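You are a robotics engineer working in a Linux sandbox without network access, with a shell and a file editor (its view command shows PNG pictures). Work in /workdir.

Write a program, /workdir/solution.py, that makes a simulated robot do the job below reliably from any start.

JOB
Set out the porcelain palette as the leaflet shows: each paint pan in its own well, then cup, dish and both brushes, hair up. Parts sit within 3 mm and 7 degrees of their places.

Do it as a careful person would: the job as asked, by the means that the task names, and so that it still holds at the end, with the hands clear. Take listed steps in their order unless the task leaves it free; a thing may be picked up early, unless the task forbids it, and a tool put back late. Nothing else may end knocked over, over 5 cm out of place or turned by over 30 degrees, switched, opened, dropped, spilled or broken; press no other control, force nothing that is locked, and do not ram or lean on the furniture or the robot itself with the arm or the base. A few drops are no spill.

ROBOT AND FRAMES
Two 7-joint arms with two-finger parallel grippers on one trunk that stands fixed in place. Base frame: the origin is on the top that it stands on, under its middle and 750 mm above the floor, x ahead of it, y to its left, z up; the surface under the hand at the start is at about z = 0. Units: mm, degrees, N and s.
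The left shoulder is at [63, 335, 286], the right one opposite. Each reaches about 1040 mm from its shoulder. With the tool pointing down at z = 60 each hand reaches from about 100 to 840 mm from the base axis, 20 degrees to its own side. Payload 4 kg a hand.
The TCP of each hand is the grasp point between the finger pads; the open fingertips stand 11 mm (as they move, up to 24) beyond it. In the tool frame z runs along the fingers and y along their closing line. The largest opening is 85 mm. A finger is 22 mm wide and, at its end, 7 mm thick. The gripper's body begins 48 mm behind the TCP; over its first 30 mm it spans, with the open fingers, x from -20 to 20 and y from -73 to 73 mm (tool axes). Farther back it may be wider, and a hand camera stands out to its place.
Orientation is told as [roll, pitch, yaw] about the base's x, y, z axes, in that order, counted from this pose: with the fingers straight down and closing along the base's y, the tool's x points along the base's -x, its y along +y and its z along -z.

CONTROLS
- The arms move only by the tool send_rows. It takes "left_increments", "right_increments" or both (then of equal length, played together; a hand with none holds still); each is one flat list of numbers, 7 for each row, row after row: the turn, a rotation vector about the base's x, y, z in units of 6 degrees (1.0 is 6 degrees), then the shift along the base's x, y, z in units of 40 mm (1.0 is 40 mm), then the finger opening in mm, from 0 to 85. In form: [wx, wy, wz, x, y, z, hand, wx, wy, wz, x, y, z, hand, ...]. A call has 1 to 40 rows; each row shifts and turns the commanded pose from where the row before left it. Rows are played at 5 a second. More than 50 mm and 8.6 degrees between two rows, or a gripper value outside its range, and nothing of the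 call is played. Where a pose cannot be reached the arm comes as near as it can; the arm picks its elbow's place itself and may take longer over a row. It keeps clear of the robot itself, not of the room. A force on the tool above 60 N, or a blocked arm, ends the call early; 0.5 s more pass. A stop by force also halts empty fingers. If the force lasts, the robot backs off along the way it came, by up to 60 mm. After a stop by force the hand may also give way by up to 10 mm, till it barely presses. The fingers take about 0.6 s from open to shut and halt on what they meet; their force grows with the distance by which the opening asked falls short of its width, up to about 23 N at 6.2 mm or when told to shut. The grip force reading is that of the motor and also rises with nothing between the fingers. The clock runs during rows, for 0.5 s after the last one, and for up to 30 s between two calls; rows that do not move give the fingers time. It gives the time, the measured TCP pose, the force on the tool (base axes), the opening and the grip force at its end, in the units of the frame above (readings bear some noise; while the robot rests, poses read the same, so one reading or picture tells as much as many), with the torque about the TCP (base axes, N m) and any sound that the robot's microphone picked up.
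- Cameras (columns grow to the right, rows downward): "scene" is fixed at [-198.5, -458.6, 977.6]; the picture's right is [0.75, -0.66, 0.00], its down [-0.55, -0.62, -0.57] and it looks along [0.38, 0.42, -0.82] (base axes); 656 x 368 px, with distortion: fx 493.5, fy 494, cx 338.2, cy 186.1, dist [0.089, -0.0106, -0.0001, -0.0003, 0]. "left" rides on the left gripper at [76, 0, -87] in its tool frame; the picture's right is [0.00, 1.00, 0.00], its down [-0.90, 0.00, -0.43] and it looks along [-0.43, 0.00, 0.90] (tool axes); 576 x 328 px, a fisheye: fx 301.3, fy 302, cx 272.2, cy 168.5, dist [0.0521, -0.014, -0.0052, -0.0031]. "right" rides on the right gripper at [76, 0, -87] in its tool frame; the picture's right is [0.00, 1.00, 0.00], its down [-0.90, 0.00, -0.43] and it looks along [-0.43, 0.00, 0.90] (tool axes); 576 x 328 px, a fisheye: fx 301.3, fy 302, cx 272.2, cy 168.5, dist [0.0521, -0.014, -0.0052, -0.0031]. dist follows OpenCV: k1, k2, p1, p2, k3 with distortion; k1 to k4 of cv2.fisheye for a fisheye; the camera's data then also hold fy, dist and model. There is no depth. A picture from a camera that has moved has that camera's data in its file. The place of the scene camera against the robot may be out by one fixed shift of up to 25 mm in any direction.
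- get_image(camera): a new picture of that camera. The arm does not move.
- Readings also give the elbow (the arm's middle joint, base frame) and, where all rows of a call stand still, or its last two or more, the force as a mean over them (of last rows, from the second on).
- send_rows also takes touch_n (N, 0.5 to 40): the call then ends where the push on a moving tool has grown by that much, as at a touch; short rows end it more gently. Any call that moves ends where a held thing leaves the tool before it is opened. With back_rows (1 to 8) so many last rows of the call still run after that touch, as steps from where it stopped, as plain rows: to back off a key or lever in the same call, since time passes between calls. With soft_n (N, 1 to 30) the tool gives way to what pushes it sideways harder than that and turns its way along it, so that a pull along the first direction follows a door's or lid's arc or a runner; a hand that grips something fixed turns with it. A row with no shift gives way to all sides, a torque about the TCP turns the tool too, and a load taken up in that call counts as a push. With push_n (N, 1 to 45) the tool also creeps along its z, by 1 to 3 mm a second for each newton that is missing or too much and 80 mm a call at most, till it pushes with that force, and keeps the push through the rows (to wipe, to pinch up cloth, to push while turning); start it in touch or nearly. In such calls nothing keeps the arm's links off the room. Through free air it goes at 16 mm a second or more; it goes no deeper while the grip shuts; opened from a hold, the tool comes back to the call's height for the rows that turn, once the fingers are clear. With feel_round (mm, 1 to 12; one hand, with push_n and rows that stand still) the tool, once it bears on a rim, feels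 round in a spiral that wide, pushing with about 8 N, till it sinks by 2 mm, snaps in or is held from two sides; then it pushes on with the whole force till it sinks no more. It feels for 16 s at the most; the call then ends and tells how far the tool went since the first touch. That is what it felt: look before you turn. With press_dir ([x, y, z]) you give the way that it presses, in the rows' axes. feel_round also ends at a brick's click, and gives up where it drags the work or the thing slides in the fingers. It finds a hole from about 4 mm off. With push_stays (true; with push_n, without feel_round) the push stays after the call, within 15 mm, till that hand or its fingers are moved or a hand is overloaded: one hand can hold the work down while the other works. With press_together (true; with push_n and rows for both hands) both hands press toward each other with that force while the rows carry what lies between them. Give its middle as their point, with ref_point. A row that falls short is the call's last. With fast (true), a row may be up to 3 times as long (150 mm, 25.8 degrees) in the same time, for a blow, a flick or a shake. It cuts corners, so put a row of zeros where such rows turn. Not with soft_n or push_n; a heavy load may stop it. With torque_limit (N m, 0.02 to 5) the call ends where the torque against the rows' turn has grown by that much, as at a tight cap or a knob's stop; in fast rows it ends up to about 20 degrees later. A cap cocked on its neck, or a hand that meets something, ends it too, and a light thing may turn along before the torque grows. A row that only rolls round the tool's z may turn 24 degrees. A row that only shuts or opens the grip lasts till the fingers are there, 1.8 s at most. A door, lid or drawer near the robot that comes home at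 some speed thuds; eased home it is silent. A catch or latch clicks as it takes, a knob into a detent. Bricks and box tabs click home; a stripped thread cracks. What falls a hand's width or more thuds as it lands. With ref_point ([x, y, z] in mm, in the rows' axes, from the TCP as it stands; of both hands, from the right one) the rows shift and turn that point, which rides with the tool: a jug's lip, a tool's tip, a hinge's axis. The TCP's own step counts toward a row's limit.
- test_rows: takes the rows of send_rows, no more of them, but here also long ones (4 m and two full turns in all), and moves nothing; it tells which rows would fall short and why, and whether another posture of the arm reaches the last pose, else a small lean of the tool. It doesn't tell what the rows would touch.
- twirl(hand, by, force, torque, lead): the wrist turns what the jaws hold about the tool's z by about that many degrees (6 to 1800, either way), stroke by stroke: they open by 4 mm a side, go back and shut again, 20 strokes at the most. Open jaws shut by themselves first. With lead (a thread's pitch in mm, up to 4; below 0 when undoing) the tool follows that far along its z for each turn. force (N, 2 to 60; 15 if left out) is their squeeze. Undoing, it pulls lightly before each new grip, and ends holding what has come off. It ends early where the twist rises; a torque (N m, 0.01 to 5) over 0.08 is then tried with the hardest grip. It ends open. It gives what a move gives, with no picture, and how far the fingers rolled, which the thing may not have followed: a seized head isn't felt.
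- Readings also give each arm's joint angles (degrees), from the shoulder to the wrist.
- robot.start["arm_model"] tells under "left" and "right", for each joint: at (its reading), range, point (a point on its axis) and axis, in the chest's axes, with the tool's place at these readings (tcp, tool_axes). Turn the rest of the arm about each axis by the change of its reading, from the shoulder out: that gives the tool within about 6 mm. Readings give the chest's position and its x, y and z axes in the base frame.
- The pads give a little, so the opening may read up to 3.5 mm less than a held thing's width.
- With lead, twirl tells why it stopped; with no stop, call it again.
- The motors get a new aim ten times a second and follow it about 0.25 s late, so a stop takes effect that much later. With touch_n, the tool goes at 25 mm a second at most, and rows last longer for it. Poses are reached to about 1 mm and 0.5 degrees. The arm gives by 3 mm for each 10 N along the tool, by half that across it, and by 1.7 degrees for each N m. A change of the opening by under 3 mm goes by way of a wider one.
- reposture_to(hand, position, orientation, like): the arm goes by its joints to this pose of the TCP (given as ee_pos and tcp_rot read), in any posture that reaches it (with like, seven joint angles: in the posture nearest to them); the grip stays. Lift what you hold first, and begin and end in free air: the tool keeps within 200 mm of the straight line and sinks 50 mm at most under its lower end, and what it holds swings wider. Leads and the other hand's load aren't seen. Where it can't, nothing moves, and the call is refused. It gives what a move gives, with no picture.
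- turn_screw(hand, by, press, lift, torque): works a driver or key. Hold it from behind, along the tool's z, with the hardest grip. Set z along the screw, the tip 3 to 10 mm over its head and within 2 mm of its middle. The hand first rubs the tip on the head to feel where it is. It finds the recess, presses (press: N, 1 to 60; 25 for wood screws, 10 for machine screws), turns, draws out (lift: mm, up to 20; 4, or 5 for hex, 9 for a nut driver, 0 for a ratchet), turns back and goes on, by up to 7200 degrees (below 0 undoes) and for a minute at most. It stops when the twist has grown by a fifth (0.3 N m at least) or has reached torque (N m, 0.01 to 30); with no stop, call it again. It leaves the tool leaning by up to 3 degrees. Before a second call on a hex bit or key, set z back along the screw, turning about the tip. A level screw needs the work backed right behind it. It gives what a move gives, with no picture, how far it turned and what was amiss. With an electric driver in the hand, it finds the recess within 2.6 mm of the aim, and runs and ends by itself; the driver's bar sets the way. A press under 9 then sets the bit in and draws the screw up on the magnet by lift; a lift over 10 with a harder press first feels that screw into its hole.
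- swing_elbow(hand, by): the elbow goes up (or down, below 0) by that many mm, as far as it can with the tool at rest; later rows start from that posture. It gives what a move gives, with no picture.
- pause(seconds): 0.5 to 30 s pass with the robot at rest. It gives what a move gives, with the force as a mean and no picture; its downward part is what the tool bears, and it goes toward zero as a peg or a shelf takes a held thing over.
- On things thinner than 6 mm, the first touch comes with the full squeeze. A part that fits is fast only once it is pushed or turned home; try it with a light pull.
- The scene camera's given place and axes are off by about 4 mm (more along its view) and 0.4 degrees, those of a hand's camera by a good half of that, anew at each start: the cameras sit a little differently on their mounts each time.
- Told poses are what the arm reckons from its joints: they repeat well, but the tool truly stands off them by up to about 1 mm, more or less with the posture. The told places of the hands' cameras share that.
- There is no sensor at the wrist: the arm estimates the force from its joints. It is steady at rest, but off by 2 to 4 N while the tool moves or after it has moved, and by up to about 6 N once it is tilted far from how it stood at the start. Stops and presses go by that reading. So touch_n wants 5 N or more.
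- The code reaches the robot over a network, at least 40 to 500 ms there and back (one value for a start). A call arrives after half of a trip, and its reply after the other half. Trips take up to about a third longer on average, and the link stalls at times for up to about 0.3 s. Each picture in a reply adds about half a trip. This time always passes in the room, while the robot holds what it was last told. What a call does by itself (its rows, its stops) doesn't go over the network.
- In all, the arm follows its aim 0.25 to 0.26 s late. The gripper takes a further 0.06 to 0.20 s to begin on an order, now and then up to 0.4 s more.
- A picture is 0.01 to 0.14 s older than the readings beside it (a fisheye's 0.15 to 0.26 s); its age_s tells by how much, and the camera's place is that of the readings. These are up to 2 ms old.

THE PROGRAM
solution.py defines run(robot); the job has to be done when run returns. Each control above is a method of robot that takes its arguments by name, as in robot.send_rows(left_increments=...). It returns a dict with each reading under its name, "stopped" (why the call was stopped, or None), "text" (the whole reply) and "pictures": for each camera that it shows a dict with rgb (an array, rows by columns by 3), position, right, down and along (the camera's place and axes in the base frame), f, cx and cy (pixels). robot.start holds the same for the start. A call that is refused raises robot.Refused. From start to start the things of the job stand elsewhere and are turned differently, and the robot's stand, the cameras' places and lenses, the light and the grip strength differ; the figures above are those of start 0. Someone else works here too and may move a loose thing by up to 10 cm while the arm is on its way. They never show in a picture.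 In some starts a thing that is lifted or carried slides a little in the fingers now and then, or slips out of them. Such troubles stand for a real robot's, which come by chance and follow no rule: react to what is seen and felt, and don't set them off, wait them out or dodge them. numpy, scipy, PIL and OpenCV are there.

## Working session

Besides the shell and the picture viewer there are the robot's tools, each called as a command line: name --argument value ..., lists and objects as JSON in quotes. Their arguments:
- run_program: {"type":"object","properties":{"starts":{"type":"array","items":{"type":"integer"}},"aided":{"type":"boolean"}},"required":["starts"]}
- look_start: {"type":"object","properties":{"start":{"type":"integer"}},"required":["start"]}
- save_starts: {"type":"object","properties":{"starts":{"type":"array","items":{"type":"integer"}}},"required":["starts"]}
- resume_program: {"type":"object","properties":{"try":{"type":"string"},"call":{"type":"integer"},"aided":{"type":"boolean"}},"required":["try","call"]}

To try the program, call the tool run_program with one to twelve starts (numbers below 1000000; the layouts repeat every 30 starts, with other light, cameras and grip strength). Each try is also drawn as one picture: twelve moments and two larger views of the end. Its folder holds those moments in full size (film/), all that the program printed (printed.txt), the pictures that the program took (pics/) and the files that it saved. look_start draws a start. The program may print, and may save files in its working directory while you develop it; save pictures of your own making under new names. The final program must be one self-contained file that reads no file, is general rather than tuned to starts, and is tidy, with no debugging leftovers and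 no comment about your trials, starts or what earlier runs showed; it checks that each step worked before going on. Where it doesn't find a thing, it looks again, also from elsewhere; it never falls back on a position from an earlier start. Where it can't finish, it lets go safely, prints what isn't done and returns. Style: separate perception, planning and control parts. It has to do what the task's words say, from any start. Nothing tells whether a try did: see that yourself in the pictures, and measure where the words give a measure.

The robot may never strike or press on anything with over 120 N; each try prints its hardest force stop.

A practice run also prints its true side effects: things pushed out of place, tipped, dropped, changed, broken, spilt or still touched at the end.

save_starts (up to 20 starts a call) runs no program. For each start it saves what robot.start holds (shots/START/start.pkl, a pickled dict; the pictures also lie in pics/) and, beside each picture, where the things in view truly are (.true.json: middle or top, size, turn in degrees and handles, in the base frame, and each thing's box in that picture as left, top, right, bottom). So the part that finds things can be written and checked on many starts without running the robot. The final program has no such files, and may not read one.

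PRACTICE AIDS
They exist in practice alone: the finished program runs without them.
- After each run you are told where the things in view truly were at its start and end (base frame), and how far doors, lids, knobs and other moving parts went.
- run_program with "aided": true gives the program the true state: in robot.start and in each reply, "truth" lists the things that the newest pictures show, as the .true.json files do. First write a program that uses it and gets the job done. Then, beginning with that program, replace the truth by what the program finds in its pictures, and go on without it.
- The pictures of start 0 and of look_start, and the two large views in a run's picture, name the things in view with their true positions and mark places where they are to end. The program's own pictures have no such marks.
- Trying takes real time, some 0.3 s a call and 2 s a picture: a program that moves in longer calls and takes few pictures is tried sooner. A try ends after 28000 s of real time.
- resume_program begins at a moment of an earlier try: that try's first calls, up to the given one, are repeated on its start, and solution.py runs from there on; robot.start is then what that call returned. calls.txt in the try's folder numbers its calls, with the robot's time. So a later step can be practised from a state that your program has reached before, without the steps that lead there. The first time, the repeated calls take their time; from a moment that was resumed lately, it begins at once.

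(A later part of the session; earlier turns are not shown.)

View /workdir/view/a.png

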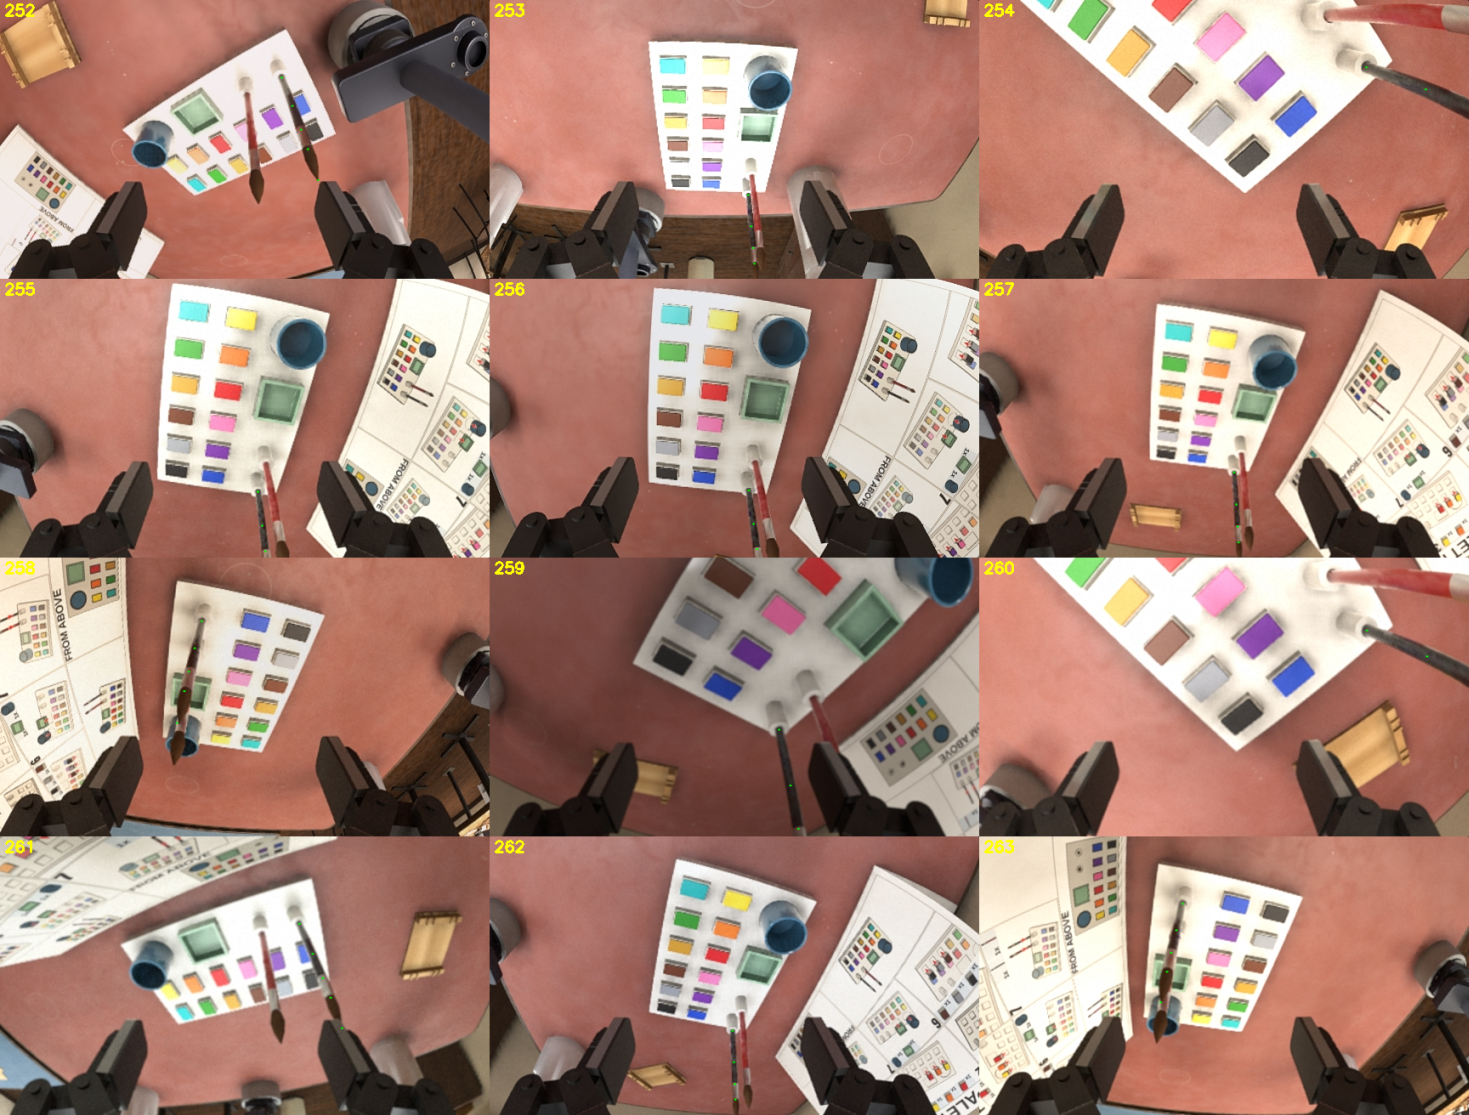

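```bash
cd /workdir/dev && cat brushes2.py; python3 brushes2.py 042 "260 353 -34 -97" "254 387 34 -114" 2>&1 | cut -c1-260; ls ../runs/042_start260/film; tail -40 ../runs/042_start260/calls.txt | tr '\n' ';' | cut -c1-1200
```

```text
# per-view detail of the brush fits
from lib import *
run=sys.argv[1]; tiles=[]
for spec in sys.argv[2:]:
    n,x,y,w=spec.split(); P=flat_pose(float(x),float(y),0,float(w))
    files=[f for f in sorted(glob.glob(f'/workdir/runs/{run}_start{n}/pics/*.png'),key=lambda f:int(f.split('/')[-1].split('_')[0])) if 'scene' not in f][-22:]
    for f in files:
        v=view(f,opening=85)
        if gap_between(v.pose,P)>480: continue
        scr=socket_boxes(P)+[SEATS[k][0].box(P@SEATS[k][1],2) for k in ('cup','dish',*BRUSH_NAMES)]
        for op in (85,17):
            v.fingers=finger_boxes(v.tool,op)
            fp=fit_pose(v,partial(palette_shape,list(SEATS)),P,(6,6,5,0.6,0.6,2),(16,10,5,3,2),scr)
            if fp.support>0.6 and fp.agreeing>120: break
        else: continue
        b='black brush'
        seat=fp.pose@SEATS[b][1]; aside=unit(np.cross(Z,v.eye-place_of(seat)))
        fits=[fit_pose(v,brush_shape,tipped(seat,place_of(seat),np.cross(Z,aside)*a),(0.5,0.5,4,1.5,1.5,0.01),(10,6,4,2.5),socket_boxes(fp.pose)) for a in (0,-2.2,2.2)]
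        ft=max(fits,key=lambda f:f.agreeing)
        o=carry(ft.pose,Z*89)-carry(seat,Z*89); ray=unit(carry(seat,Z*89)-v.eye)
        print(n,f.split('/')[-1],'pal',round(fp.support,2),fp.agreeing,'tilt %.1f'%tilt_of(fp.pose),'brush',round(ft.support,2),ft.agreeing,'off',o.round(1),'aside %.1f'%(o@aside),'ray',ray.round(2),'dist %.0f'%np.linalg.norm(carry(seat,Z*89)-v.eye))
        if ft.agreeing>=36 and ft.support>0.7:
            im=draw(v,carry(seat,[Z*h for h in (30,89,124.6,148,178)]),1,col=(0,255,0)); cv2.putText(im,n+' '+f.split('/')[-1],(5,18),0,0.6,(0,255,255),2); tiles.append(im)
tiles+=[tiles[0]*0]*(-len(tiles)%3); cv2.imwrite('/workdir/view/b.png',np.vstack([np.hstack(tiles[i:i+3]) for i in range(0,len(tiles),3)]))
260 490_right.png pal 0.76 349 tilt 0.2 brush 0.14 8 off [ 1.5 -4.2  2.5] aside -4.4 ray [-0.63 -0.37 -0.68] dist 277
260 493_right.png pal 0.84 414 tilt 0.1 brush 0.04 2 off [-1.2 -0.3 -0. ] aside 1.2 ray [ 0.2  -0.84 -0.5 ] dist 375
260 496_right.png pal 0.91 335 tilt 0.1 brush 0.0 0 off [ 0.  0. -0.] aside -0.0 ray [ 0.38 -0.24 -0.89] dist 108
260 499_right.png pal 0.91 226 tilt 0.2 brush 0.05 2 off [-0.5 -0.3 -0. ] aside 0.6 ray [ 0.35 -0.66 -0.67] dist 143
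260 503_right.png pal 0.86 332 tilt 0.1 brush 0.67 2 off [ 1.3  1.7 -0.2] aside -2.2 ray [ 0.68 -0.56 -0.47] dist 204
260 506_right.png pal 0.82 223 tilt 0.1 brush 0.53 9 off [ 3.4  0.1 -0. ] aside 3.4 ray [ 0.02  0.84 -0.54] dist 227
260 530_right.png pal 0.8 259 tilt 0.1 brush 0.33 13 off [ 4.3  0.7 -0.3] aside 4.3 ray [-0.03  0.75 -0.66] dist 186
260 540_right.png pal 0.65 239 tilt 0.7 brush 0.33 18 off [ 2.8  2.6 -0.9] aside 3.8 ray [-0.29  0.48 -0.83] dist 186
260 547_right.png pal 0.69 250 tilt 0.8 brush 0.98 56 off [3.8 0.5 5.4] aside 3.5 ray [-0.35  0.57 -0.74] dist 167
260 555_right.png pal 0.7 258 tilt 0.8 brush 0.98 57 off [ 3.7 -0.1  5.4] aside 3.1 ray [-0.35  0.57 -0.74] dist 167
260 562_right.png pal 0.69 252 tilt 0.8 brush 0.98 57 off [4.2 0.9 5.9] aside 4.0 ray [-0.36  0.57 -0.74] dist 167
260 569_right.png pal 0.68 247 tilt 0.9 brush 0.97 56 off [3.9 0.5 6.3] aside 3.6 ray [-0.36  0.57 -0.74] dist 167
260 577_right.png pal 0.69 251 tilt 0.9 brush 0.95 55 off [ 1.6 -0.8  5.7] aside 1.0 ray [-0.35  0.57 -0.74] dist 168
260 585_right.png pal 0.73 334 tilt 0.1 brush 0.96 47 off [-0.8 -0.8 -1.5] aside -0.3 ray [-0.62 -0.38 -0.69] dist 277
260 588_right.png pal 0.85 422 tilt 0.1 brush 1.0 54 off [ 0.5 -0.1 -0.4] aside -0.5 ray [ 0.2  -0.84 -0.5 ] dist 376
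260 591_right.png pal 0.92 348 tilt 0.1 brush 0.0 0 off [ 0.  0. -0.] aside 0.0 ray [ 0.65 -0.31 -0.69] dist 137
260 594_right.png pal 0.89 227 tilt 0.2 brush 0.87 39 off [-0.3  1.3  0.3] aside -0.3 ray [ 0.36 -0.66 -0.67] dist 143
260 597_right.png pal 0.88 336 tilt 0.1 brush 1.0 3 off [0.3 0.4 0. ] aside -0.5 ray [ 0.68 -0.55 -0.48] dist 202
254 445_left.png pal 0.95 293 tilt 0.1 brush 0.0 0 off [ 0.  0. -0.] aside 0.0 ray [ 0.02 -0.71 -0.7 ] dist 141
254 448_left.png pal 0.94 391 tilt 0.1 brush 0.08 1 off [ 0.9 -0.5 -0. ] aside -1.0 ray [-0.37 -0.73 -0.58] dist 173
254 451_left.png pal 0.88 374 tilt 0.3 brush 0.0 0 off [ 0.  0. -0.] aside 0.0 ray [-0.26 -0.88 -0.4 ] dist 248
254 454_left.png pal 0.9 327 tilt 0.1 brush 0.1 4 off [ 0.3  0.7 -0.1] aside -0.8 ray [ 0.49 -0.3  -0.82] dist 121
254 458_left.png pal 0.89 327 tilt 0.3 brush 0.1 4 off [ 1.  -0.5 -0. ] aside -1.1 ray [-0.28 -0.44 -0.85] dist 116
254 461_left.png pal 0.92 367 tilt 0.3 brush 0.05 2 off [-0.1 -0.  -0. ] aside 0.1 ray [-0.27 -0.74 -0.61] dist 162
254 464_left.png pal 0.97 367 tilt 0.2 brush 0.12 4 off [0.2 1.1 0. ] aside -1.1 ray [ 0.77 -0.12 -0.62] dist 158
254 467_left.png pal 0.95 311 tilt 0.2 brush 0.0 0 off [ 0.  0. -0.] aside 0.0 ray [ 0.45 -0.16 -0.88] dist 114
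254 470_left.png pal 0.89 233 tilt 0.1 brush 0.13 5 off [-2.  -0.3 -0.3] aside 2.0 ray [ 0.12 -0.72 -0.68] dist 144
254 511_left.png pal 0.8 301 tilt 0.3 brush 0.39 21 off [0.2 0.3 0. ] aside -0.1 ray [ 0.38  0.22 -0.9 ] dist 189
254 518_left.png pal 0.83 321 tilt 0.3 brush 0.94 51 off [ 0.1 -0.4  0.9] aside 0.4 ray [ 0.47  0.27 -0.84] dist 165
254 521_left.png pal 0.87 423 tilt 0.1 brush 0.98 55 off [ 0.2  0.7 -0.8] aside -0.2 ray [ 0.21  0.45 -0.87] dist 222
254 524_left.png pal 0.85 443 tilt 0.1 brush 0.95 53 off [-0.3 -1.5 -1. ] aside -0.8 ray [-0.44 -0.45 -0.78] dist 246
254 528_left.png pal 0.95 363 tilt 0.2 brush 0.97 34 off [-0.9 -0.1 -0.1] aside 0.3 ray [ 0.77 -0.12 -0.62] dist 158
254 531_left.png pal 0.92 320 tilt 0.1 brush 1.0 5 off [-0.  -0.6  0. ] aside 0.6 ray [ 0.59 -0.08 -0.8 ] dist 124
254 534_left.png pal 0.91 242 tilt 0.0 brush 0.98 43 off [-0.8  3.9 -0.9] aside 0.1 ray [ 0.14 -0.72 -0.68] dist 145
00_0s.png
01_49s.png
02_77s.png
03_124s.png
04_163s.png
05_227s.png
06_286s.png
07_397s.png
08_497s.png
09_681s.png
10_798s.png
11_934s.png
509 859.6 s send_rows;510 861.1 s send_rows;511 863.0 s send_rows;512 863.1 s get_image;513 867.2 s send_rows;514 868.9 s send_rows;515 869.9 s send_rows;516 872.2 s send_rows;517 873.7 s send_rows;518 875.5 s send_rows;519 875.7 s get_image;520 879.8 s send_rows;521 881.3 s send_rows;522 882.3 s send_rows;523 884.6 s send_rows;524 886.1 s send_rows;525 888.0 s send_rows;526 888.1 s get_image;527 888.6 s test_rows;528 893.7 s send_rows;529 896.8 s reposture_to;530 900.3 s reposture_to;531 903.5 s reposture_to;532 903.8 s test_rows;533 907.4 s send_rows;534 907.6 s get_image;535 908.0 s test_rows;536 912.2 s send_rows;537 912.4 s get_image;538 915.0 s test_rows;539 919.9 s send_rows;540 920.1 s get_image;541 920.4 s test_rows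;542 923.7 s send_rows;543 923.9 s get_image;544 924.2 s test_rows;545 927.9 s send_rows;546 928.0 s get_image;547 929.4 s test_rows;548 934.0 s send_rows;
```

View /workdir/runs/042_start260/film.png

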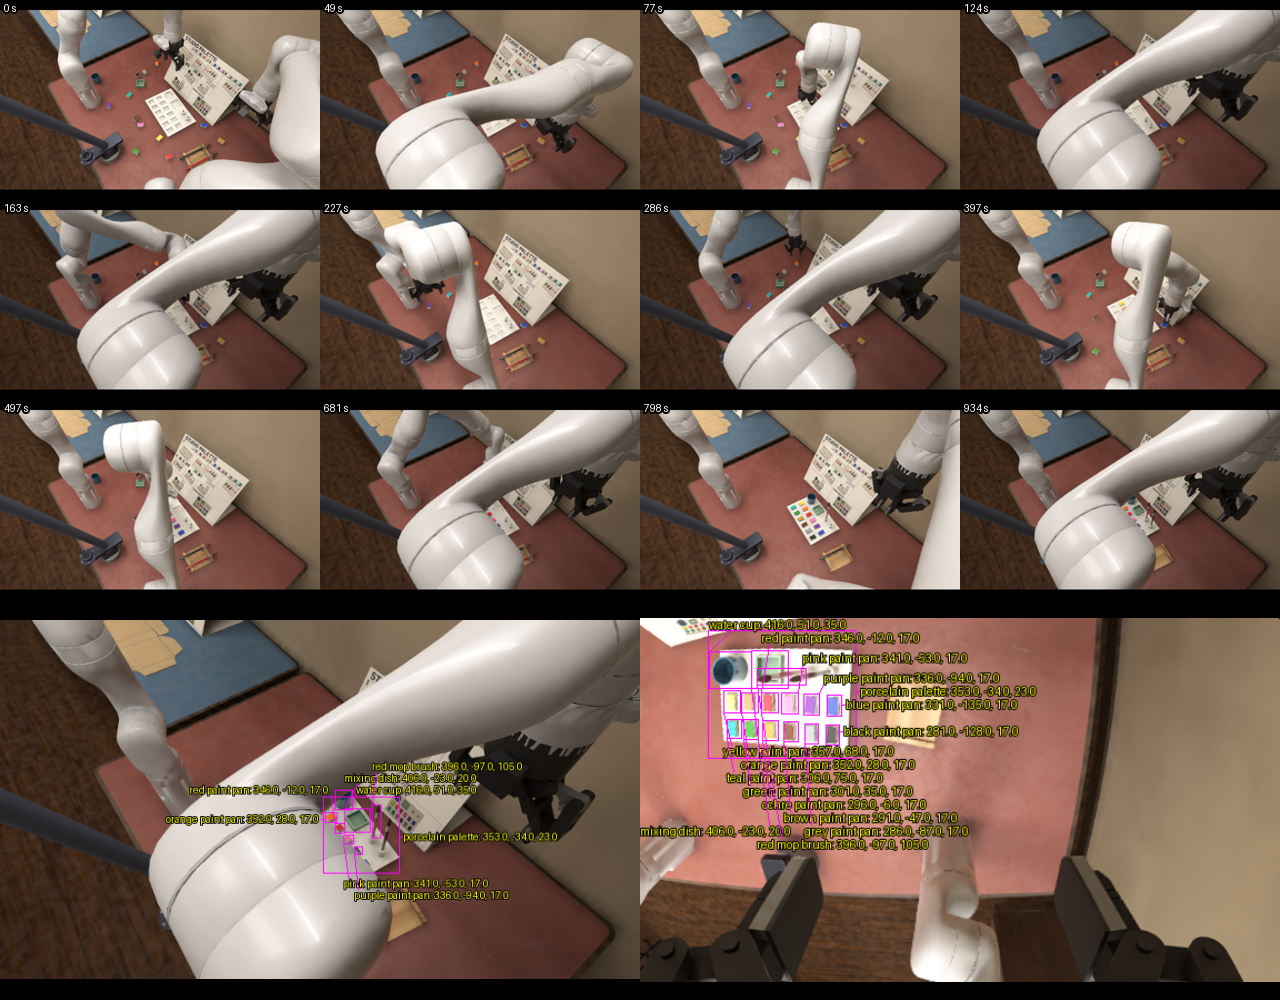

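```bash
cd /workdir; cmp solution.py dev/frozen_v4.py && echo same
```

```text
same
```

run_program --starts '[264,265,266,267,268,269,270,271,272]'

```text
start 264: the program ran to its end; ended at 775 s after 440 calls; force stops 0; side effects: none; picture: runs/043_start264/film.png
truly, at the start (base frame, mm): porcelain palette middle [377.0, -92.0, 23.0], turned 7.0 degrees; yellow paint pan middle [374.0, -252.0, 8.0], turned -65.0 degrees; orange paint pan middle [240.0, 289.0, 8.0], turned -172.0 degrees; red paint pan middle [223.0, -333.0, 8.0], turned -179.0 degrees; pink paint pan middle [205.0, -134.0, 8.0], turned -28.0 degrees; purple paint pan middle [413.0, 249.0, 8.0], turned -55.0 degrees; blue paint pan middle [467.0, -242.0, 8.0], turned -165.0 degrees; teal paint pan middle [338.0, 278.0, 8.0], turned -128.0 degrees; green paint pan middle [187.0, -432.0, 8.0], turned 1.0 degrees; ochre paint pan middle [177.0, -65.0, 8.0], turned -68.0 degrees; brown paint pan middle [139.0, 12.0, 8.0], turned 148.0 degrees; grey paint pan middle [436.0, 157.0, 8.0], turned 103.0 degrees; black paint pan middle [462.0, 377.0, 8.0], turned 141.0 degrees; water cup middle [323.0, 90.0, 25.0], turned -157.0 degrees; mixing dish middle [203.0, 148.0, 10.0], turned -9.0 degrees; red mop brush middle [494.0, -399.0, 20.0], turned -57.0 degrees
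truly, at the end (base frame, mm): porcelain palette middle [377.0, -92.0, 23.0], turned 7.0 degrees; yellow paint pan middle [277.0, -113.0, 17.0], turned 7.0 degrees; orange paint pan middle [317.0, -108.0, 17.0], turned -173.0 degrees; red paint pan middle [358.0, -103.0, 17.0], turned -173.0 degrees; pink paint pan middle [399.0, -98.0, 17.0], turned 7.0 degrees; purple paint pan middle [440.0, -93.0, 17.0], turned -173.0 degrees; blue paint pan middle [481.0, -88.0, 17.0], turned -173.0 degrees; teal paint pan middle [283.0, -163.0, 17.0], turned -173.0 degrees; green paint pan middle [324.0, -158.0, 17.0], turned 7.0 degrees; ochre paint pan middle [364.0, -154.0, 17.0], turned 7.0 degrees; brown paint pan middle [405.0, -148.0, 17.0], turned -173.0 degrees; grey paint pan middle [446.0, -143.0, 17.0], turned -173.0 degrees; black paint pan middle [486.0, -139.0, 17.0], turned 7.0 degrees; water cup middle [280.0, -52.0, 35.0], turned -149.0 degrees; mixing dish middle [354.0, -43.0, 20.0], turned 7.0 degrees; red mop brush middle [427.0, -34.0, 105.0], turned -149.0 degrees
red pan: it slipped from the fingers
The palette is set out.

start 265: the program ran to its end; ended at 690 s after 411 calls; force stops 0; side effects: none; picture: runs/043_start265/film.png
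truly, at the start (base frame, mm): porcelain palette middle [340.0, -6.0, 23.0], turned -84.0 degrees; yellow paint pan middle [245.0, -262.0, 8.0], turned -7.0 degrees; orange paint pan middle [355.0, 188.0, 8.0], turned 6.0 degrees; red paint pan middle [146.0, -119.0, 8.0], turned 39.0 degrees; pink paint pan middle [154.0, -56.0, 8.0], turned -31.0 degrees; purple paint pan middle [291.0, 290.0, 8.0], turned -119.0 degrees; blue paint pan middle [440.0, -221.0, 8.0], turned -7.0 degrees; teal paint pan middle [167.0, 35.0, 8.0], turned 148.0 degrees; green paint pan middle [431.0, -473.0, 8.0], turned -145.0 degrees; ochre paint pan middle [287.0, -257.0, 8.0], turned 177.0 degrees; brown paint pan middle [250.0, -182.0, 8.0], turned 17.0 degrees; black paint pan middle [216.0, 330.0, 8.0], turned -40.0 degrees; water cup middle [349.0, 465.0, 25.0], turned 70.0 degrees; mixing dish middle [114.0, 126.0, 10.0], turned 141.0 degrees; red mop brush middle [335.0, -366.0, 20.0], turned -88.0 degrees; black quill brush middle [334.0, -316.0, 20.0], turned -88.0 degrees
truly, at the end (base frame, mm): porcelain palette middle [340.0, -6.0, 23.0], turned -84.0 degrees; yellow paint pan middle [321.0, 95.0, 17.0], turned -84.0 degrees; orange paint pan middle [324.0, 54.0, 17.0], turned 96.0 degrees; red paint pan middle [329.0, 13.0, 17.0], turned 96.0 degrees; pink paint pan middle [333.0, -28.0, 17.0], turned -83.0 degrees; purple paint pan middle [338.0, -68.0, 17.0], turned -83.0 degrees; blue paint pan middle [343.0, -109.0, 17.0], turned -83.0 degrees; teal paint pan middle [270.0, 89.0, 17.0], turned 97.0 degrees; green paint pan middle [274.0, 49.0, 17.0], turned -84.0 degrees; ochre paint pan middle [279.0, 8.0, 17.0], turned -84.0 degrees; brown paint pan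 middle [283.0, -33.0, 17.0], turned 96.0 degrees; grey paint pan middle [288.0, -74.0, 17.0], turned -83.0 degrees; black paint pan middle [292.0, -114.0, 17.0], turned -84.0 degrees; water cup middle [381.0, 90.0, 35.0], turned 77.0 degrees; mixing dish middle [390.0, 17.0, 20.0], turned 96.0 degrees; red mop brush middle [397.0, -57.0, 105.0], turned -151.0 degrees
The palette is set out.

start 266: the program ran to its end; ended at 782 s after 459 calls; force stops 0; side effects: none; picture: runs/043_start266/film.png
truly, at the start (base frame, mm): porcelain palette middle [332.0, -38.0, 23.0], turned -94.0 degrees; yellow paint pan middle [345.0, -260.0, 8.0], turned -33.0 degrees; orange paint pan middle [452.0, 254.0, 8.0], turned -51.0 degrees; red paint pan middle [136.0, -184.0, 8.0], turned -12.0 degrees; pink paint pan middle [221.0, 187.0, 8.0], turned 78.0 degrees; purple paint pan middle [243.0, 402.0, 8.0], turned -98.0 degrees; blue paint pan middle [158.0, 11.0, 8.0], turned -99.0 degrees; teal paint pan middle [424.0, 366.0, 8.0], turned 128.0 degrees; green paint pan middle [190.0, -100.0, 8.0], turned -129.0 degrees; ochre paint pan middle [482.0, -75.0, 8.0], turned -160.0 degrees; brown paint pan middle [390.0, -211.0, 8.0], turned -85.0 degrees; grey paint pan middle [360.0, 336.0, 8.0], turned 133.0 degrees; black paint pan middle [507.0, 209.0, 8.0], turned -101.0 degrees; water cup middle [378.0, 255.0, 25.0], turned -178.0 degrees; mixing dish middle [488.0, 146.0, 10.0], turned -88.0 degrees; red mop brush middle [271.0, -441.0, 20.0], turned -70.0 degrees
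truly, at the end (base frame, mm): porcelain palette middle [332.0, -38.0, 23.0], turned -94.0 degrees; yellow paint pan middle [331.0, 65.0, 17.0], turned -94.0 degrees; orange paint pan middle [328.0, 25.0, 17.0], turned -95.0 degrees; red paint pan middle [325.0, -17.0, 17.0], turned -94.0 degrees; pink paint pan middle [322.0, -58.0, 17.0], turned 86.0 degrees; purple paint pan middle [319.0, -98.0, 17.0], turned -94.0 degrees; blue paint pan middle [315.0, -139.0, 17.0], turned -94.0 degrees; teal paint pan middle [281.0, 69.0, 17.0], turned 86.0 degrees; green paint pan middle [277.0, 28.0, 17.0], turned -94.0 degrees; ochre paint pan middle [274.0, -13.0, 17.0], turned -94.0 degrees; brown paint pan middle [271.0, -53.0, 17.0], turned -95.0 degrees; grey paint pan middle [268.0, -95.0, 17.0], turned 85.0 degrees; black paint pan middle [265.0, -135.0, 17.0], turned -95.0 degrees; water cup middle [390.0, 50.0, 35.0], turned 178.0 degrees; mixing dish middle [385.0, -24.0, 20.0], turned -94.0 degrees; red mop brush middle [379.0, -97.0, 105.0], turned -150.0 degrees
The palette is set out.

start 267: the program ran to its end; ended at 801 s after 490 calls; force stops 0; side effects: none; picture: runs/043_start267/film.png
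truly, at the start (base frame, mm): porcelain palette middle [239.0, 22.0, 23.0], turned -24.0 degrees; yellow paint pan middle [460.0, 160.0, 8.0], turned -138.0 degrees; orange paint pan middle [358.0, 474.0, 8.0], turned -80.0 degrees; red paint pan middle [515.0, -296.0, 8.0], turned -170.0 degrees; pink paint pan middle [345.0, 277.0, 8.0], turned 126.0 degrees; purple paint pan middle [384.0, 212.0, 8.0], turned 104.0 degrees; blue paint pan middle [370.0, -178.0, 8.0], turned 78.0 degrees; teal paint pan middle [281.0, 301.0, 8.0], turned 48.0 degrees; green paint pan middle [441.0, -155.0, 8.0], turned 17.0 degrees; ochre paint pan middle [449.0, 19.0, 8.0], turned -149.0 degrees; brown paint pan middle [215.0, -386.0, 8.0], turned 92.0 degrees; grey paint pan middle [258.0, 216.0, 8.0], turned -2.0 degrees; black paint pan middle [332.0, 221.0, 8.0], turned 68.0 degrees; water cup middle [390.0, 349.0, 25.0], turned -148.0 degrees; mixing dish middle [519.0, 383.0, 10.0], turned 34.0 degrees; red mop brush middle [282.0, -312.0, 20.0], turned -91.0 degrees
truly, at the end (base frame, mm): porcelain palette middle [239.0, 22.0, 23.0], turned -24.0 degrees; yellow paint pan middle [142.0, 56.0, 17.0], turned 156.0 degrees; orange paint pan middle [180.0, 40.0, 17.0], turned 157.0 degrees; red paint pan middle [217.0, 23.0, 17.0], turned 157.0 degrees; pink paint pan middle [255.0, 7.0, 17.0], turned 156.0 degrees; purple paint pan middle [292.0, -10.0, 17.0], turned 157.0 degrees; blue paint pan middle [330.0, -26.0, 17.0], turned 156.0 degrees; teal paint pan middle [122.0, 9.0, 17.0], turned -24.0 degrees; green paint pan middle [159.0, -7.0, 17.0], turned -23.0 degrees; ochre paint pan middle [196.0, -23.0, 17.0], turned 156.0 degrees; brown paint pan middle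 [234.0, -40.0, 17.0], turned 155.0 degrees; grey paint pan middle [271.0, -57.0, 17.0], turned -24.0 degrees; black paint pan middle [309.0, -73.0, 17.0], turned 157.0 degrees; water cup middle [176.0, 107.0, 35.0], turned -141.0 degrees; mixing dish middle [243.0, 76.0, 20.0], turned 67.0 degrees; red mop brush middle [311.0, 47.0, 105.0], turned -119.0 degrees
The palette is set out.

start 268: the program ran to its end; ended at 852 s after 487 calls; force stops 0; side effects: none; picture: runs/043_start268/film.png
truly, at the start (base frame, mm): porcelain palette middle [321.0, 170.0, 23.0], turned -87.0 degrees; yellow paint pan middle [372.0, -5.0, 8.0], turned 27.0 degrees; orange paint pan middle [180.0, 230.0, 8.0], turned 141.0 degrees; red paint pan middle [351.0, -112.0, 8.0], turned -61.0 degrees; pink paint pan middle [217.0, 417.0, 8.0], turned -161.0 degrees; purple paint pan middle [450.0, 235.0, 8.0], turned 159.0 degrees; blue paint pan middle [178.0, 158.0, 8.0], turned -175.0 degrees; teal paint pan middle [361.0, 365.0, 8.0], turned 151.0 degrees; green paint pan middle [98.0, 68.0, 8.0], turned -21.0 degrees; ochre paint pan middle [170.0, -177.0, 8.0], turned -81.0 degrees; brown paint pan middle [278.0, -45.0, 8.0], turned 27.0 degrees; grey paint pan middle [292.0, 456.0, 8.0], turned 74.0 degrees; black paint pan middle [163.0, 381.0, 8.0], turned 101.0 degrees; water cup middle [480.0, 544.0, 25.0], turned -157.0 degrees; mixing dish middle [389.0, 470.0, 10.0], turned -52.0 degrees; red mop brush middle [303.0, -221.0, 20.0], turned -92.0 degrees
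truly, at the end (base frame, mm): porcelain palette middle [321.0, 170.0, 23.0], turned -87.0 degrees; yellow paint pan middle [307.0, 272.0, 17.0], turned -87.0 degrees; orange paint pan middle [309.0, 230.0, 17.0], turned 93.0 degrees; red paint pan middle [311.0, 190.0, 17.0], turned -87.0 degrees; pink paint pan middle [314.0, 149.0, 17.0], turned 93.0 degrees; purple paint pan middle [316.0, 108.0, 17.0], turned 93.0 degrees; blue paint pan middle [318.0, 67.0, 17.0], turned 93.0 degrees; teal paint pan middle [257.0, 269.0, 17.0], turned 93.0 degrees; green paint pan middle [258.0, 228.0, 17.0], turned -87.0 degrees; ochre paint pan middle [261.0, 188.0, 17.0], turned -87.0 degrees; brown paint pan middle [262.0, 146.0, 17.0], turned -87.0 degrees; grey paint pan middle [265.0, 106.0, 17.0], turned 93.0 degrees; black paint pan middle [266.0, 64.0, 17.0], turned -87.0 degrees; water cup middle [368.0, 264.0, 35.0], turned -155.0 degrees; mixing dish middle [372.0, 191.0, 20.0], turned -87.0 degrees; red mop brush middle [375.0, 116.0, 105.0], turned -104.0 degrees
yellow pan: the fingers closed to 0.0 mm
The palette is set out.

start 269: the program ran to its end; ended at 850 s after 437 calls; force stops 0; side effects: none; picture: runs/043_start269/film.png
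truly, at the start (base frame, mm): porcelain palette middle [284.0, 40.0, 23.0], turned 98.0 degrees; yellow paint pan middle [502.0, -424.0, 8.0], turned -31.0 degrees; orange paint pan middle [289.0, 254.0, 8.0], turned -82.0 degrees; red paint pan middle [437.0, -40.0, 8.0], turned -175.0 degrees; pink paint pan middle [601.0, 348.0, 8.0], turned -10.0 degrees; purple paint pan middle [173.0, 451.0, 8.0], turned 113.0 degrees; blue paint pan middle [426.0, -92.0, 8.0], turned -93.0 degrees; teal paint pan middle [56.0, 252.0, 8.0], turned 143.0 degrees; green paint pan middle [153.0, -165.0, 8.0], turned 18.0 degrees; ochre paint pan middle [306.0, -196.0, 8.0], turned 6.0 degrees; brown paint pan middle [542.0, -235.0, 8.0], turned -88.0 degrees; grey paint pan middle [462.0, 95.0, 8.0], turned -24.0 degrees; black paint pan middle [138.0, 251.0, 8.0], turned 56.0 degrees; water cup middle [337.0, 476.0, 25.0], turned 137.0 degrees; mixing dish middle [425.0, 268.0, 10.0], turned 116.0 degrees; red mop brush middle [322.0, -352.0, 20.0], turned -83.0 degrees
truly, at the end (base frame, mm): porcelain palette middle [284.0, 40.0, 23.0], turned 98.0 degrees; yellow paint pan middle [308.0, -60.0, 17.0], turned -81.0 degrees; orange paint pan middle [302.0, -20.0, 17.0], turned -81.0 degrees; red paint pan middle [296.0, 21.0, 17.0], turned 99.0 degrees; pink paint pan middle [290.0, 61.0, 17.0], turned -82.0 degrees; purple paint pan middle [284.0, 102.0, 17.0], turned 99.0 degrees; blue paint pan middle [277.0, 143.0, 17.0], turned -82.0 degrees; teal paint pan middle [359.0, -53.0, 17.0], turned -82.0 degrees; green paint pan middle [352.0, -12.0, 17.0], turned 99.0 degrees; ochre paint pan middle [347.0, 28.0, 17.0], turned 98.0 degrees; brown paint pan middle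 [340.0, 69.0, 17.0], turned -81.0 degrees; grey paint pan middle [334.0, 110.0, 17.0], turned -82.0 degrees; black paint pan middle [328.0, 150.0, 17.0], turned 99.0 degrees; water cup middle [246.0, -59.0, 35.0], turned 130.0 degrees; mixing dish middle [236.0, 14.0, 20.0], turned 99.0 degrees; red mop brush middle [225.0, 88.0, 105.0], turned -120.0 degrees
The palette is set out.

start 270: the program ran to its end; ended at 785 s after 426 calls; force stops 0; side effects: none; picture: runs/043_start270/film.png
truly, at the start (base frame, mm): porcelain palette middle [374.0, -24.0, 23.0], turned 75.0 degrees; yellow paint pan middle [134.0, -196.0, 8.0], turned -58.0 degrees; orange paint pan middle [180.0, 78.0, 8.0], turned 158.0 degrees; red paint pan middle [224.0, -80.0, 8.0], turned 33.0 degrees; pink paint pan middle [434.0, 258.0, 8.0], turned 6.0 degrees; purple paint pan middle [272.0, 207.0, 8.0], turned -92.0 degrees; blue paint pan middle [357.0, -258.0, 8.0], turned -115.0 degrees; teal paint pan middle [396.0, 193.0, 8.0], turned 62.0 degrees; green paint pan middle [443.0, -467.0, 8.0], turned 114.0 degrees; ochre paint pan middle [224.0, -169.0, 8.0], turned 96.0 degrees; brown paint pan middle [439.0, -212.0, 8.0], turned 144.0 degrees; grey paint pan middle [449.0, 154.0, 8.0], turned 91.0 degrees; black paint pan middle [76.0, 241.0, 8.0], turned -14.0 degrees; water cup middle [431.0, 393.0, 25.0], turned 83.0 degrees; mixing dish middle [326.0, 269.0, 10.0], turned 39.0 degrees; red mop brush middle [360.0, -406.0, 20.0], turned -98.0 degrees
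truly, at the end (base frame, mm): porcelain palette middle [374.0, -24.0, 23.0], turned 75.0 degrees; yellow paint pan middle [356.0, -126.0, 17.0], turned -105.0 degrees; orange paint pan middle [367.0, -86.0, 17.0], turned 76.0 degrees; red paint pan middle [376.0, -47.0, 17.0], turned 75.0 degrees; pink paint pan middle [387.0, -6.0, 17.0], turned 75.0 degrees; purple paint pan middle [397.0, 33.0, 17.0], turned -104.0 degrees; blue paint pan middle [407.0, 73.0, 17.0], turned -104.0 degrees; teal paint pan middle [405.0, -139.0, 17.0], turned 75.0 degrees; green paint pan middle [416.0, -99.0, 17.0], turned 76.0 degrees; ochre paint pan middle [426.0, -59.0, 17.0], turned 76.0 degrees; brown paint pan middle [437.0, -19.0, 17.0], turned 76.0 degrees; grey paint pan middle [447.0, 20.0, 17.0], turned 76.0 degrees; black paint pan middle [457.0, 60.0, 17.0], turned 76.0 degrees; water cup middle [301.0, -101.0, 35.0], turned 84.0 degrees; mixing dish middle [319.0, -29.0, 20.0], turned 76.0 degrees; red mop brush middle [337.0, 43.0, 105.0], turned -121.0 degrees
The palette is set out.

start 271: the program ran to its end; ended at 794 s after 430 calls; force stops 0; side effects: none; picture: runs/043_start271/film.png
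truly, at the start (base frame, mm): porcelain palette middle [387.0, 159.0, 23.0], turned 88.0 degrees; yellow paint pan middle [347.0, -239.0, 8.0], turned -150.0 degrees; orange paint pan middle [251.0, 259.0, 8.0], turned -137.0 degrees; red paint pan middle [246.0, 120.0, 8.0], turned 25.0 degrees; pink paint pan middle [216.0, 422.0, 8.0], turned -36.0 degrees; purple paint pan middle [430.0, 578.0, 8.0], turned 10.0 degrees; blue paint pan middle [174.0, -28.0, 8.0], turned 172.0 degrees; teal paint pan middle [191.0, 204.0, 8.0], turned -159.0 degrees; green paint pan middle [220.0, -22.0, 8.0], turned -84.0 degrees; ochre paint pan middle [309.0, -112.0, 8.0], turned -120.0 degrees; brown paint pan middle [366.0, -84.0, 8.0], turned -125.0 degrees; grey paint pan middle [351.0, 460.0, 8.0], turned 5.0 degrees; black paint pan middle [472.0, 353.0, 8.0], turned 167.0 degrees; water cup middle [585.0, 497.0, 25.0], turned 74.0 degrees; mixing dish middle [374.0, 384.0, 10.0], turned 41.0 degrees; red mop brush middle [477.0, -236.0, 20.0], turned -81.0 degrees
truly, at the end (base frame, mm): porcelain palette middle [387.0, 159.0, 23.0], turned 88.0 degrees; yellow paint pan middle [392.0, 57.0, 17.0], turned -92.0 degrees; orange paint pan middle [394.0, 97.0, 17.0], turned -92.0 degrees; red paint pan middle [395.0, 138.0, 17.0], turned -92.0 degrees; pink paint pan middle [396.0, 180.0, 17.0], turned -92.0 degrees; purple paint pan middle [397.0, 220.0, 17.0], turned -92.0 degrees; blue paint pan middle [399.0, 262.0, 17.0], turned -92.0 degrees; teal paint pan middle [444.0, 55.0, 17.0], turned 89.0 degrees; green paint pan middle [445.0, 96.0, 17.0], turned -92.0 degrees; ochre paint pan middle [446.0, 137.0, 17.0], turned -92.0 degrees; brown paint pan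 middle [447.0, 178.0, 17.0], turned -92.0 degrees; grey paint pan middle [449.0, 219.0, 17.0], turned -92.0 degrees; black paint pan middle [449.0, 260.0, 17.0], turned 88.0 degrees; water cup middle [333.0, 69.0, 35.0], turned 72.0 degrees; mixing dish middle [335.0, 143.0, 20.0], turned -2.0 degrees; red mop brush middle [337.0, 217.0, 105.0], turned -89.0 degrees
The palette is set out.

start 272: the program ran to its end; ended at 792 s after 517 calls; force stops 0; side effects: none; picture: runs/043_start272/film.png
truly, at the start (base frame, mm): porcelain palette middle [377.0, 69.0, 23.0], turned -89.0 degrees; yellow paint pan middle [329.0, -145.0, 8.0], turned 16.0 degrees; orange paint pan middle [437.0, 410.0, 8.0], turned 81.0 degrees; red paint pan middle [271.0, -122.0, 8.0], turned 19.0 degrees; pink paint pan middle [327.0, 264.0, 8.0], turned 25.0 degrees; purple paint pan middle [118.0, 191.0, 8.0], turned -104.0 degrees; blue paint pan middle [254.0, 107.0, 8.0], turned 4.0 degrees; teal paint pan middle [214.0, 184.0, 8.0], turned -34.0 degrees; green paint pan middle [126.0, -146.0, 8.0], turned 74.0 degrees; ochre paint pan middle [438.0, -169.0, 8.0], turned 20.0 degrees; brown paint pan middle [349.0, -447.0, 8.0], turned 74.0 degrees; grey paint pan middle [351.0, 416.0, 8.0], turned -33.0 degrees; black paint pan middle [193.0, 116.0, 8.0], turned -42.0 degrees; water cup middle [408.0, 250.0, 25.0], turned 112.0 degrees; mixing dish middle [426.0, 544.0, 10.0], turned 171.0 degrees; red mop brush middle [243.0, -321.0, 20.0], turned -80.0 degrees
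truly, at the end (base frame, mm): porcelain palette middle [377.0, 69.0, 23.0], turned -89.0 degrees; yellow paint pan middle [367.0, 171.0, 17.0], turned 91.0 degrees; orange paint pan middle [368.0, 130.0, 17.0], turned 91.0 degrees; red paint pan middle [368.0, 89.0, 17.0], turned 91.0 degrees; pink paint pan middle [369.0, 48.0, 17.0], turned 90.0 degrees; purple paint pan middle [369.0, 7.0, 17.0], turned -89.0 degrees; blue paint pan middle [369.0, -34.0, 17.0], turned -90.0 degrees; teal paint pan middle [316.0, 170.0, 17.0], turned -89.0 degrees; green paint pan middle [317.0, 129.0, 17.0], turned 91.0 degrees; ochre paint pan middle [317.0, 88.0, 17.0], turned 91.0 degrees; brown paint pan middle [318.0, 47.0, 17.0], turned 90.0 degrees; grey paint pan middle [318.0, 6.0, 17.0], turned -89.0 degrees; black paint pan middle [319.0, -34.0, 17.0], turned -89.0 degrees; water cup middle [427.0, 162.0, 35.0], turned 112.0 degrees; mixing dish middle [428.0, 87.0, 20.0], turned -179.0 degrees; red mop brush middle [429.0, 13.0, 105.0], turned -135.0 degrees
yellow pan: the fingers closed to 0.0 mm
dish: it slipped from the fingers
The palette is set out.
```

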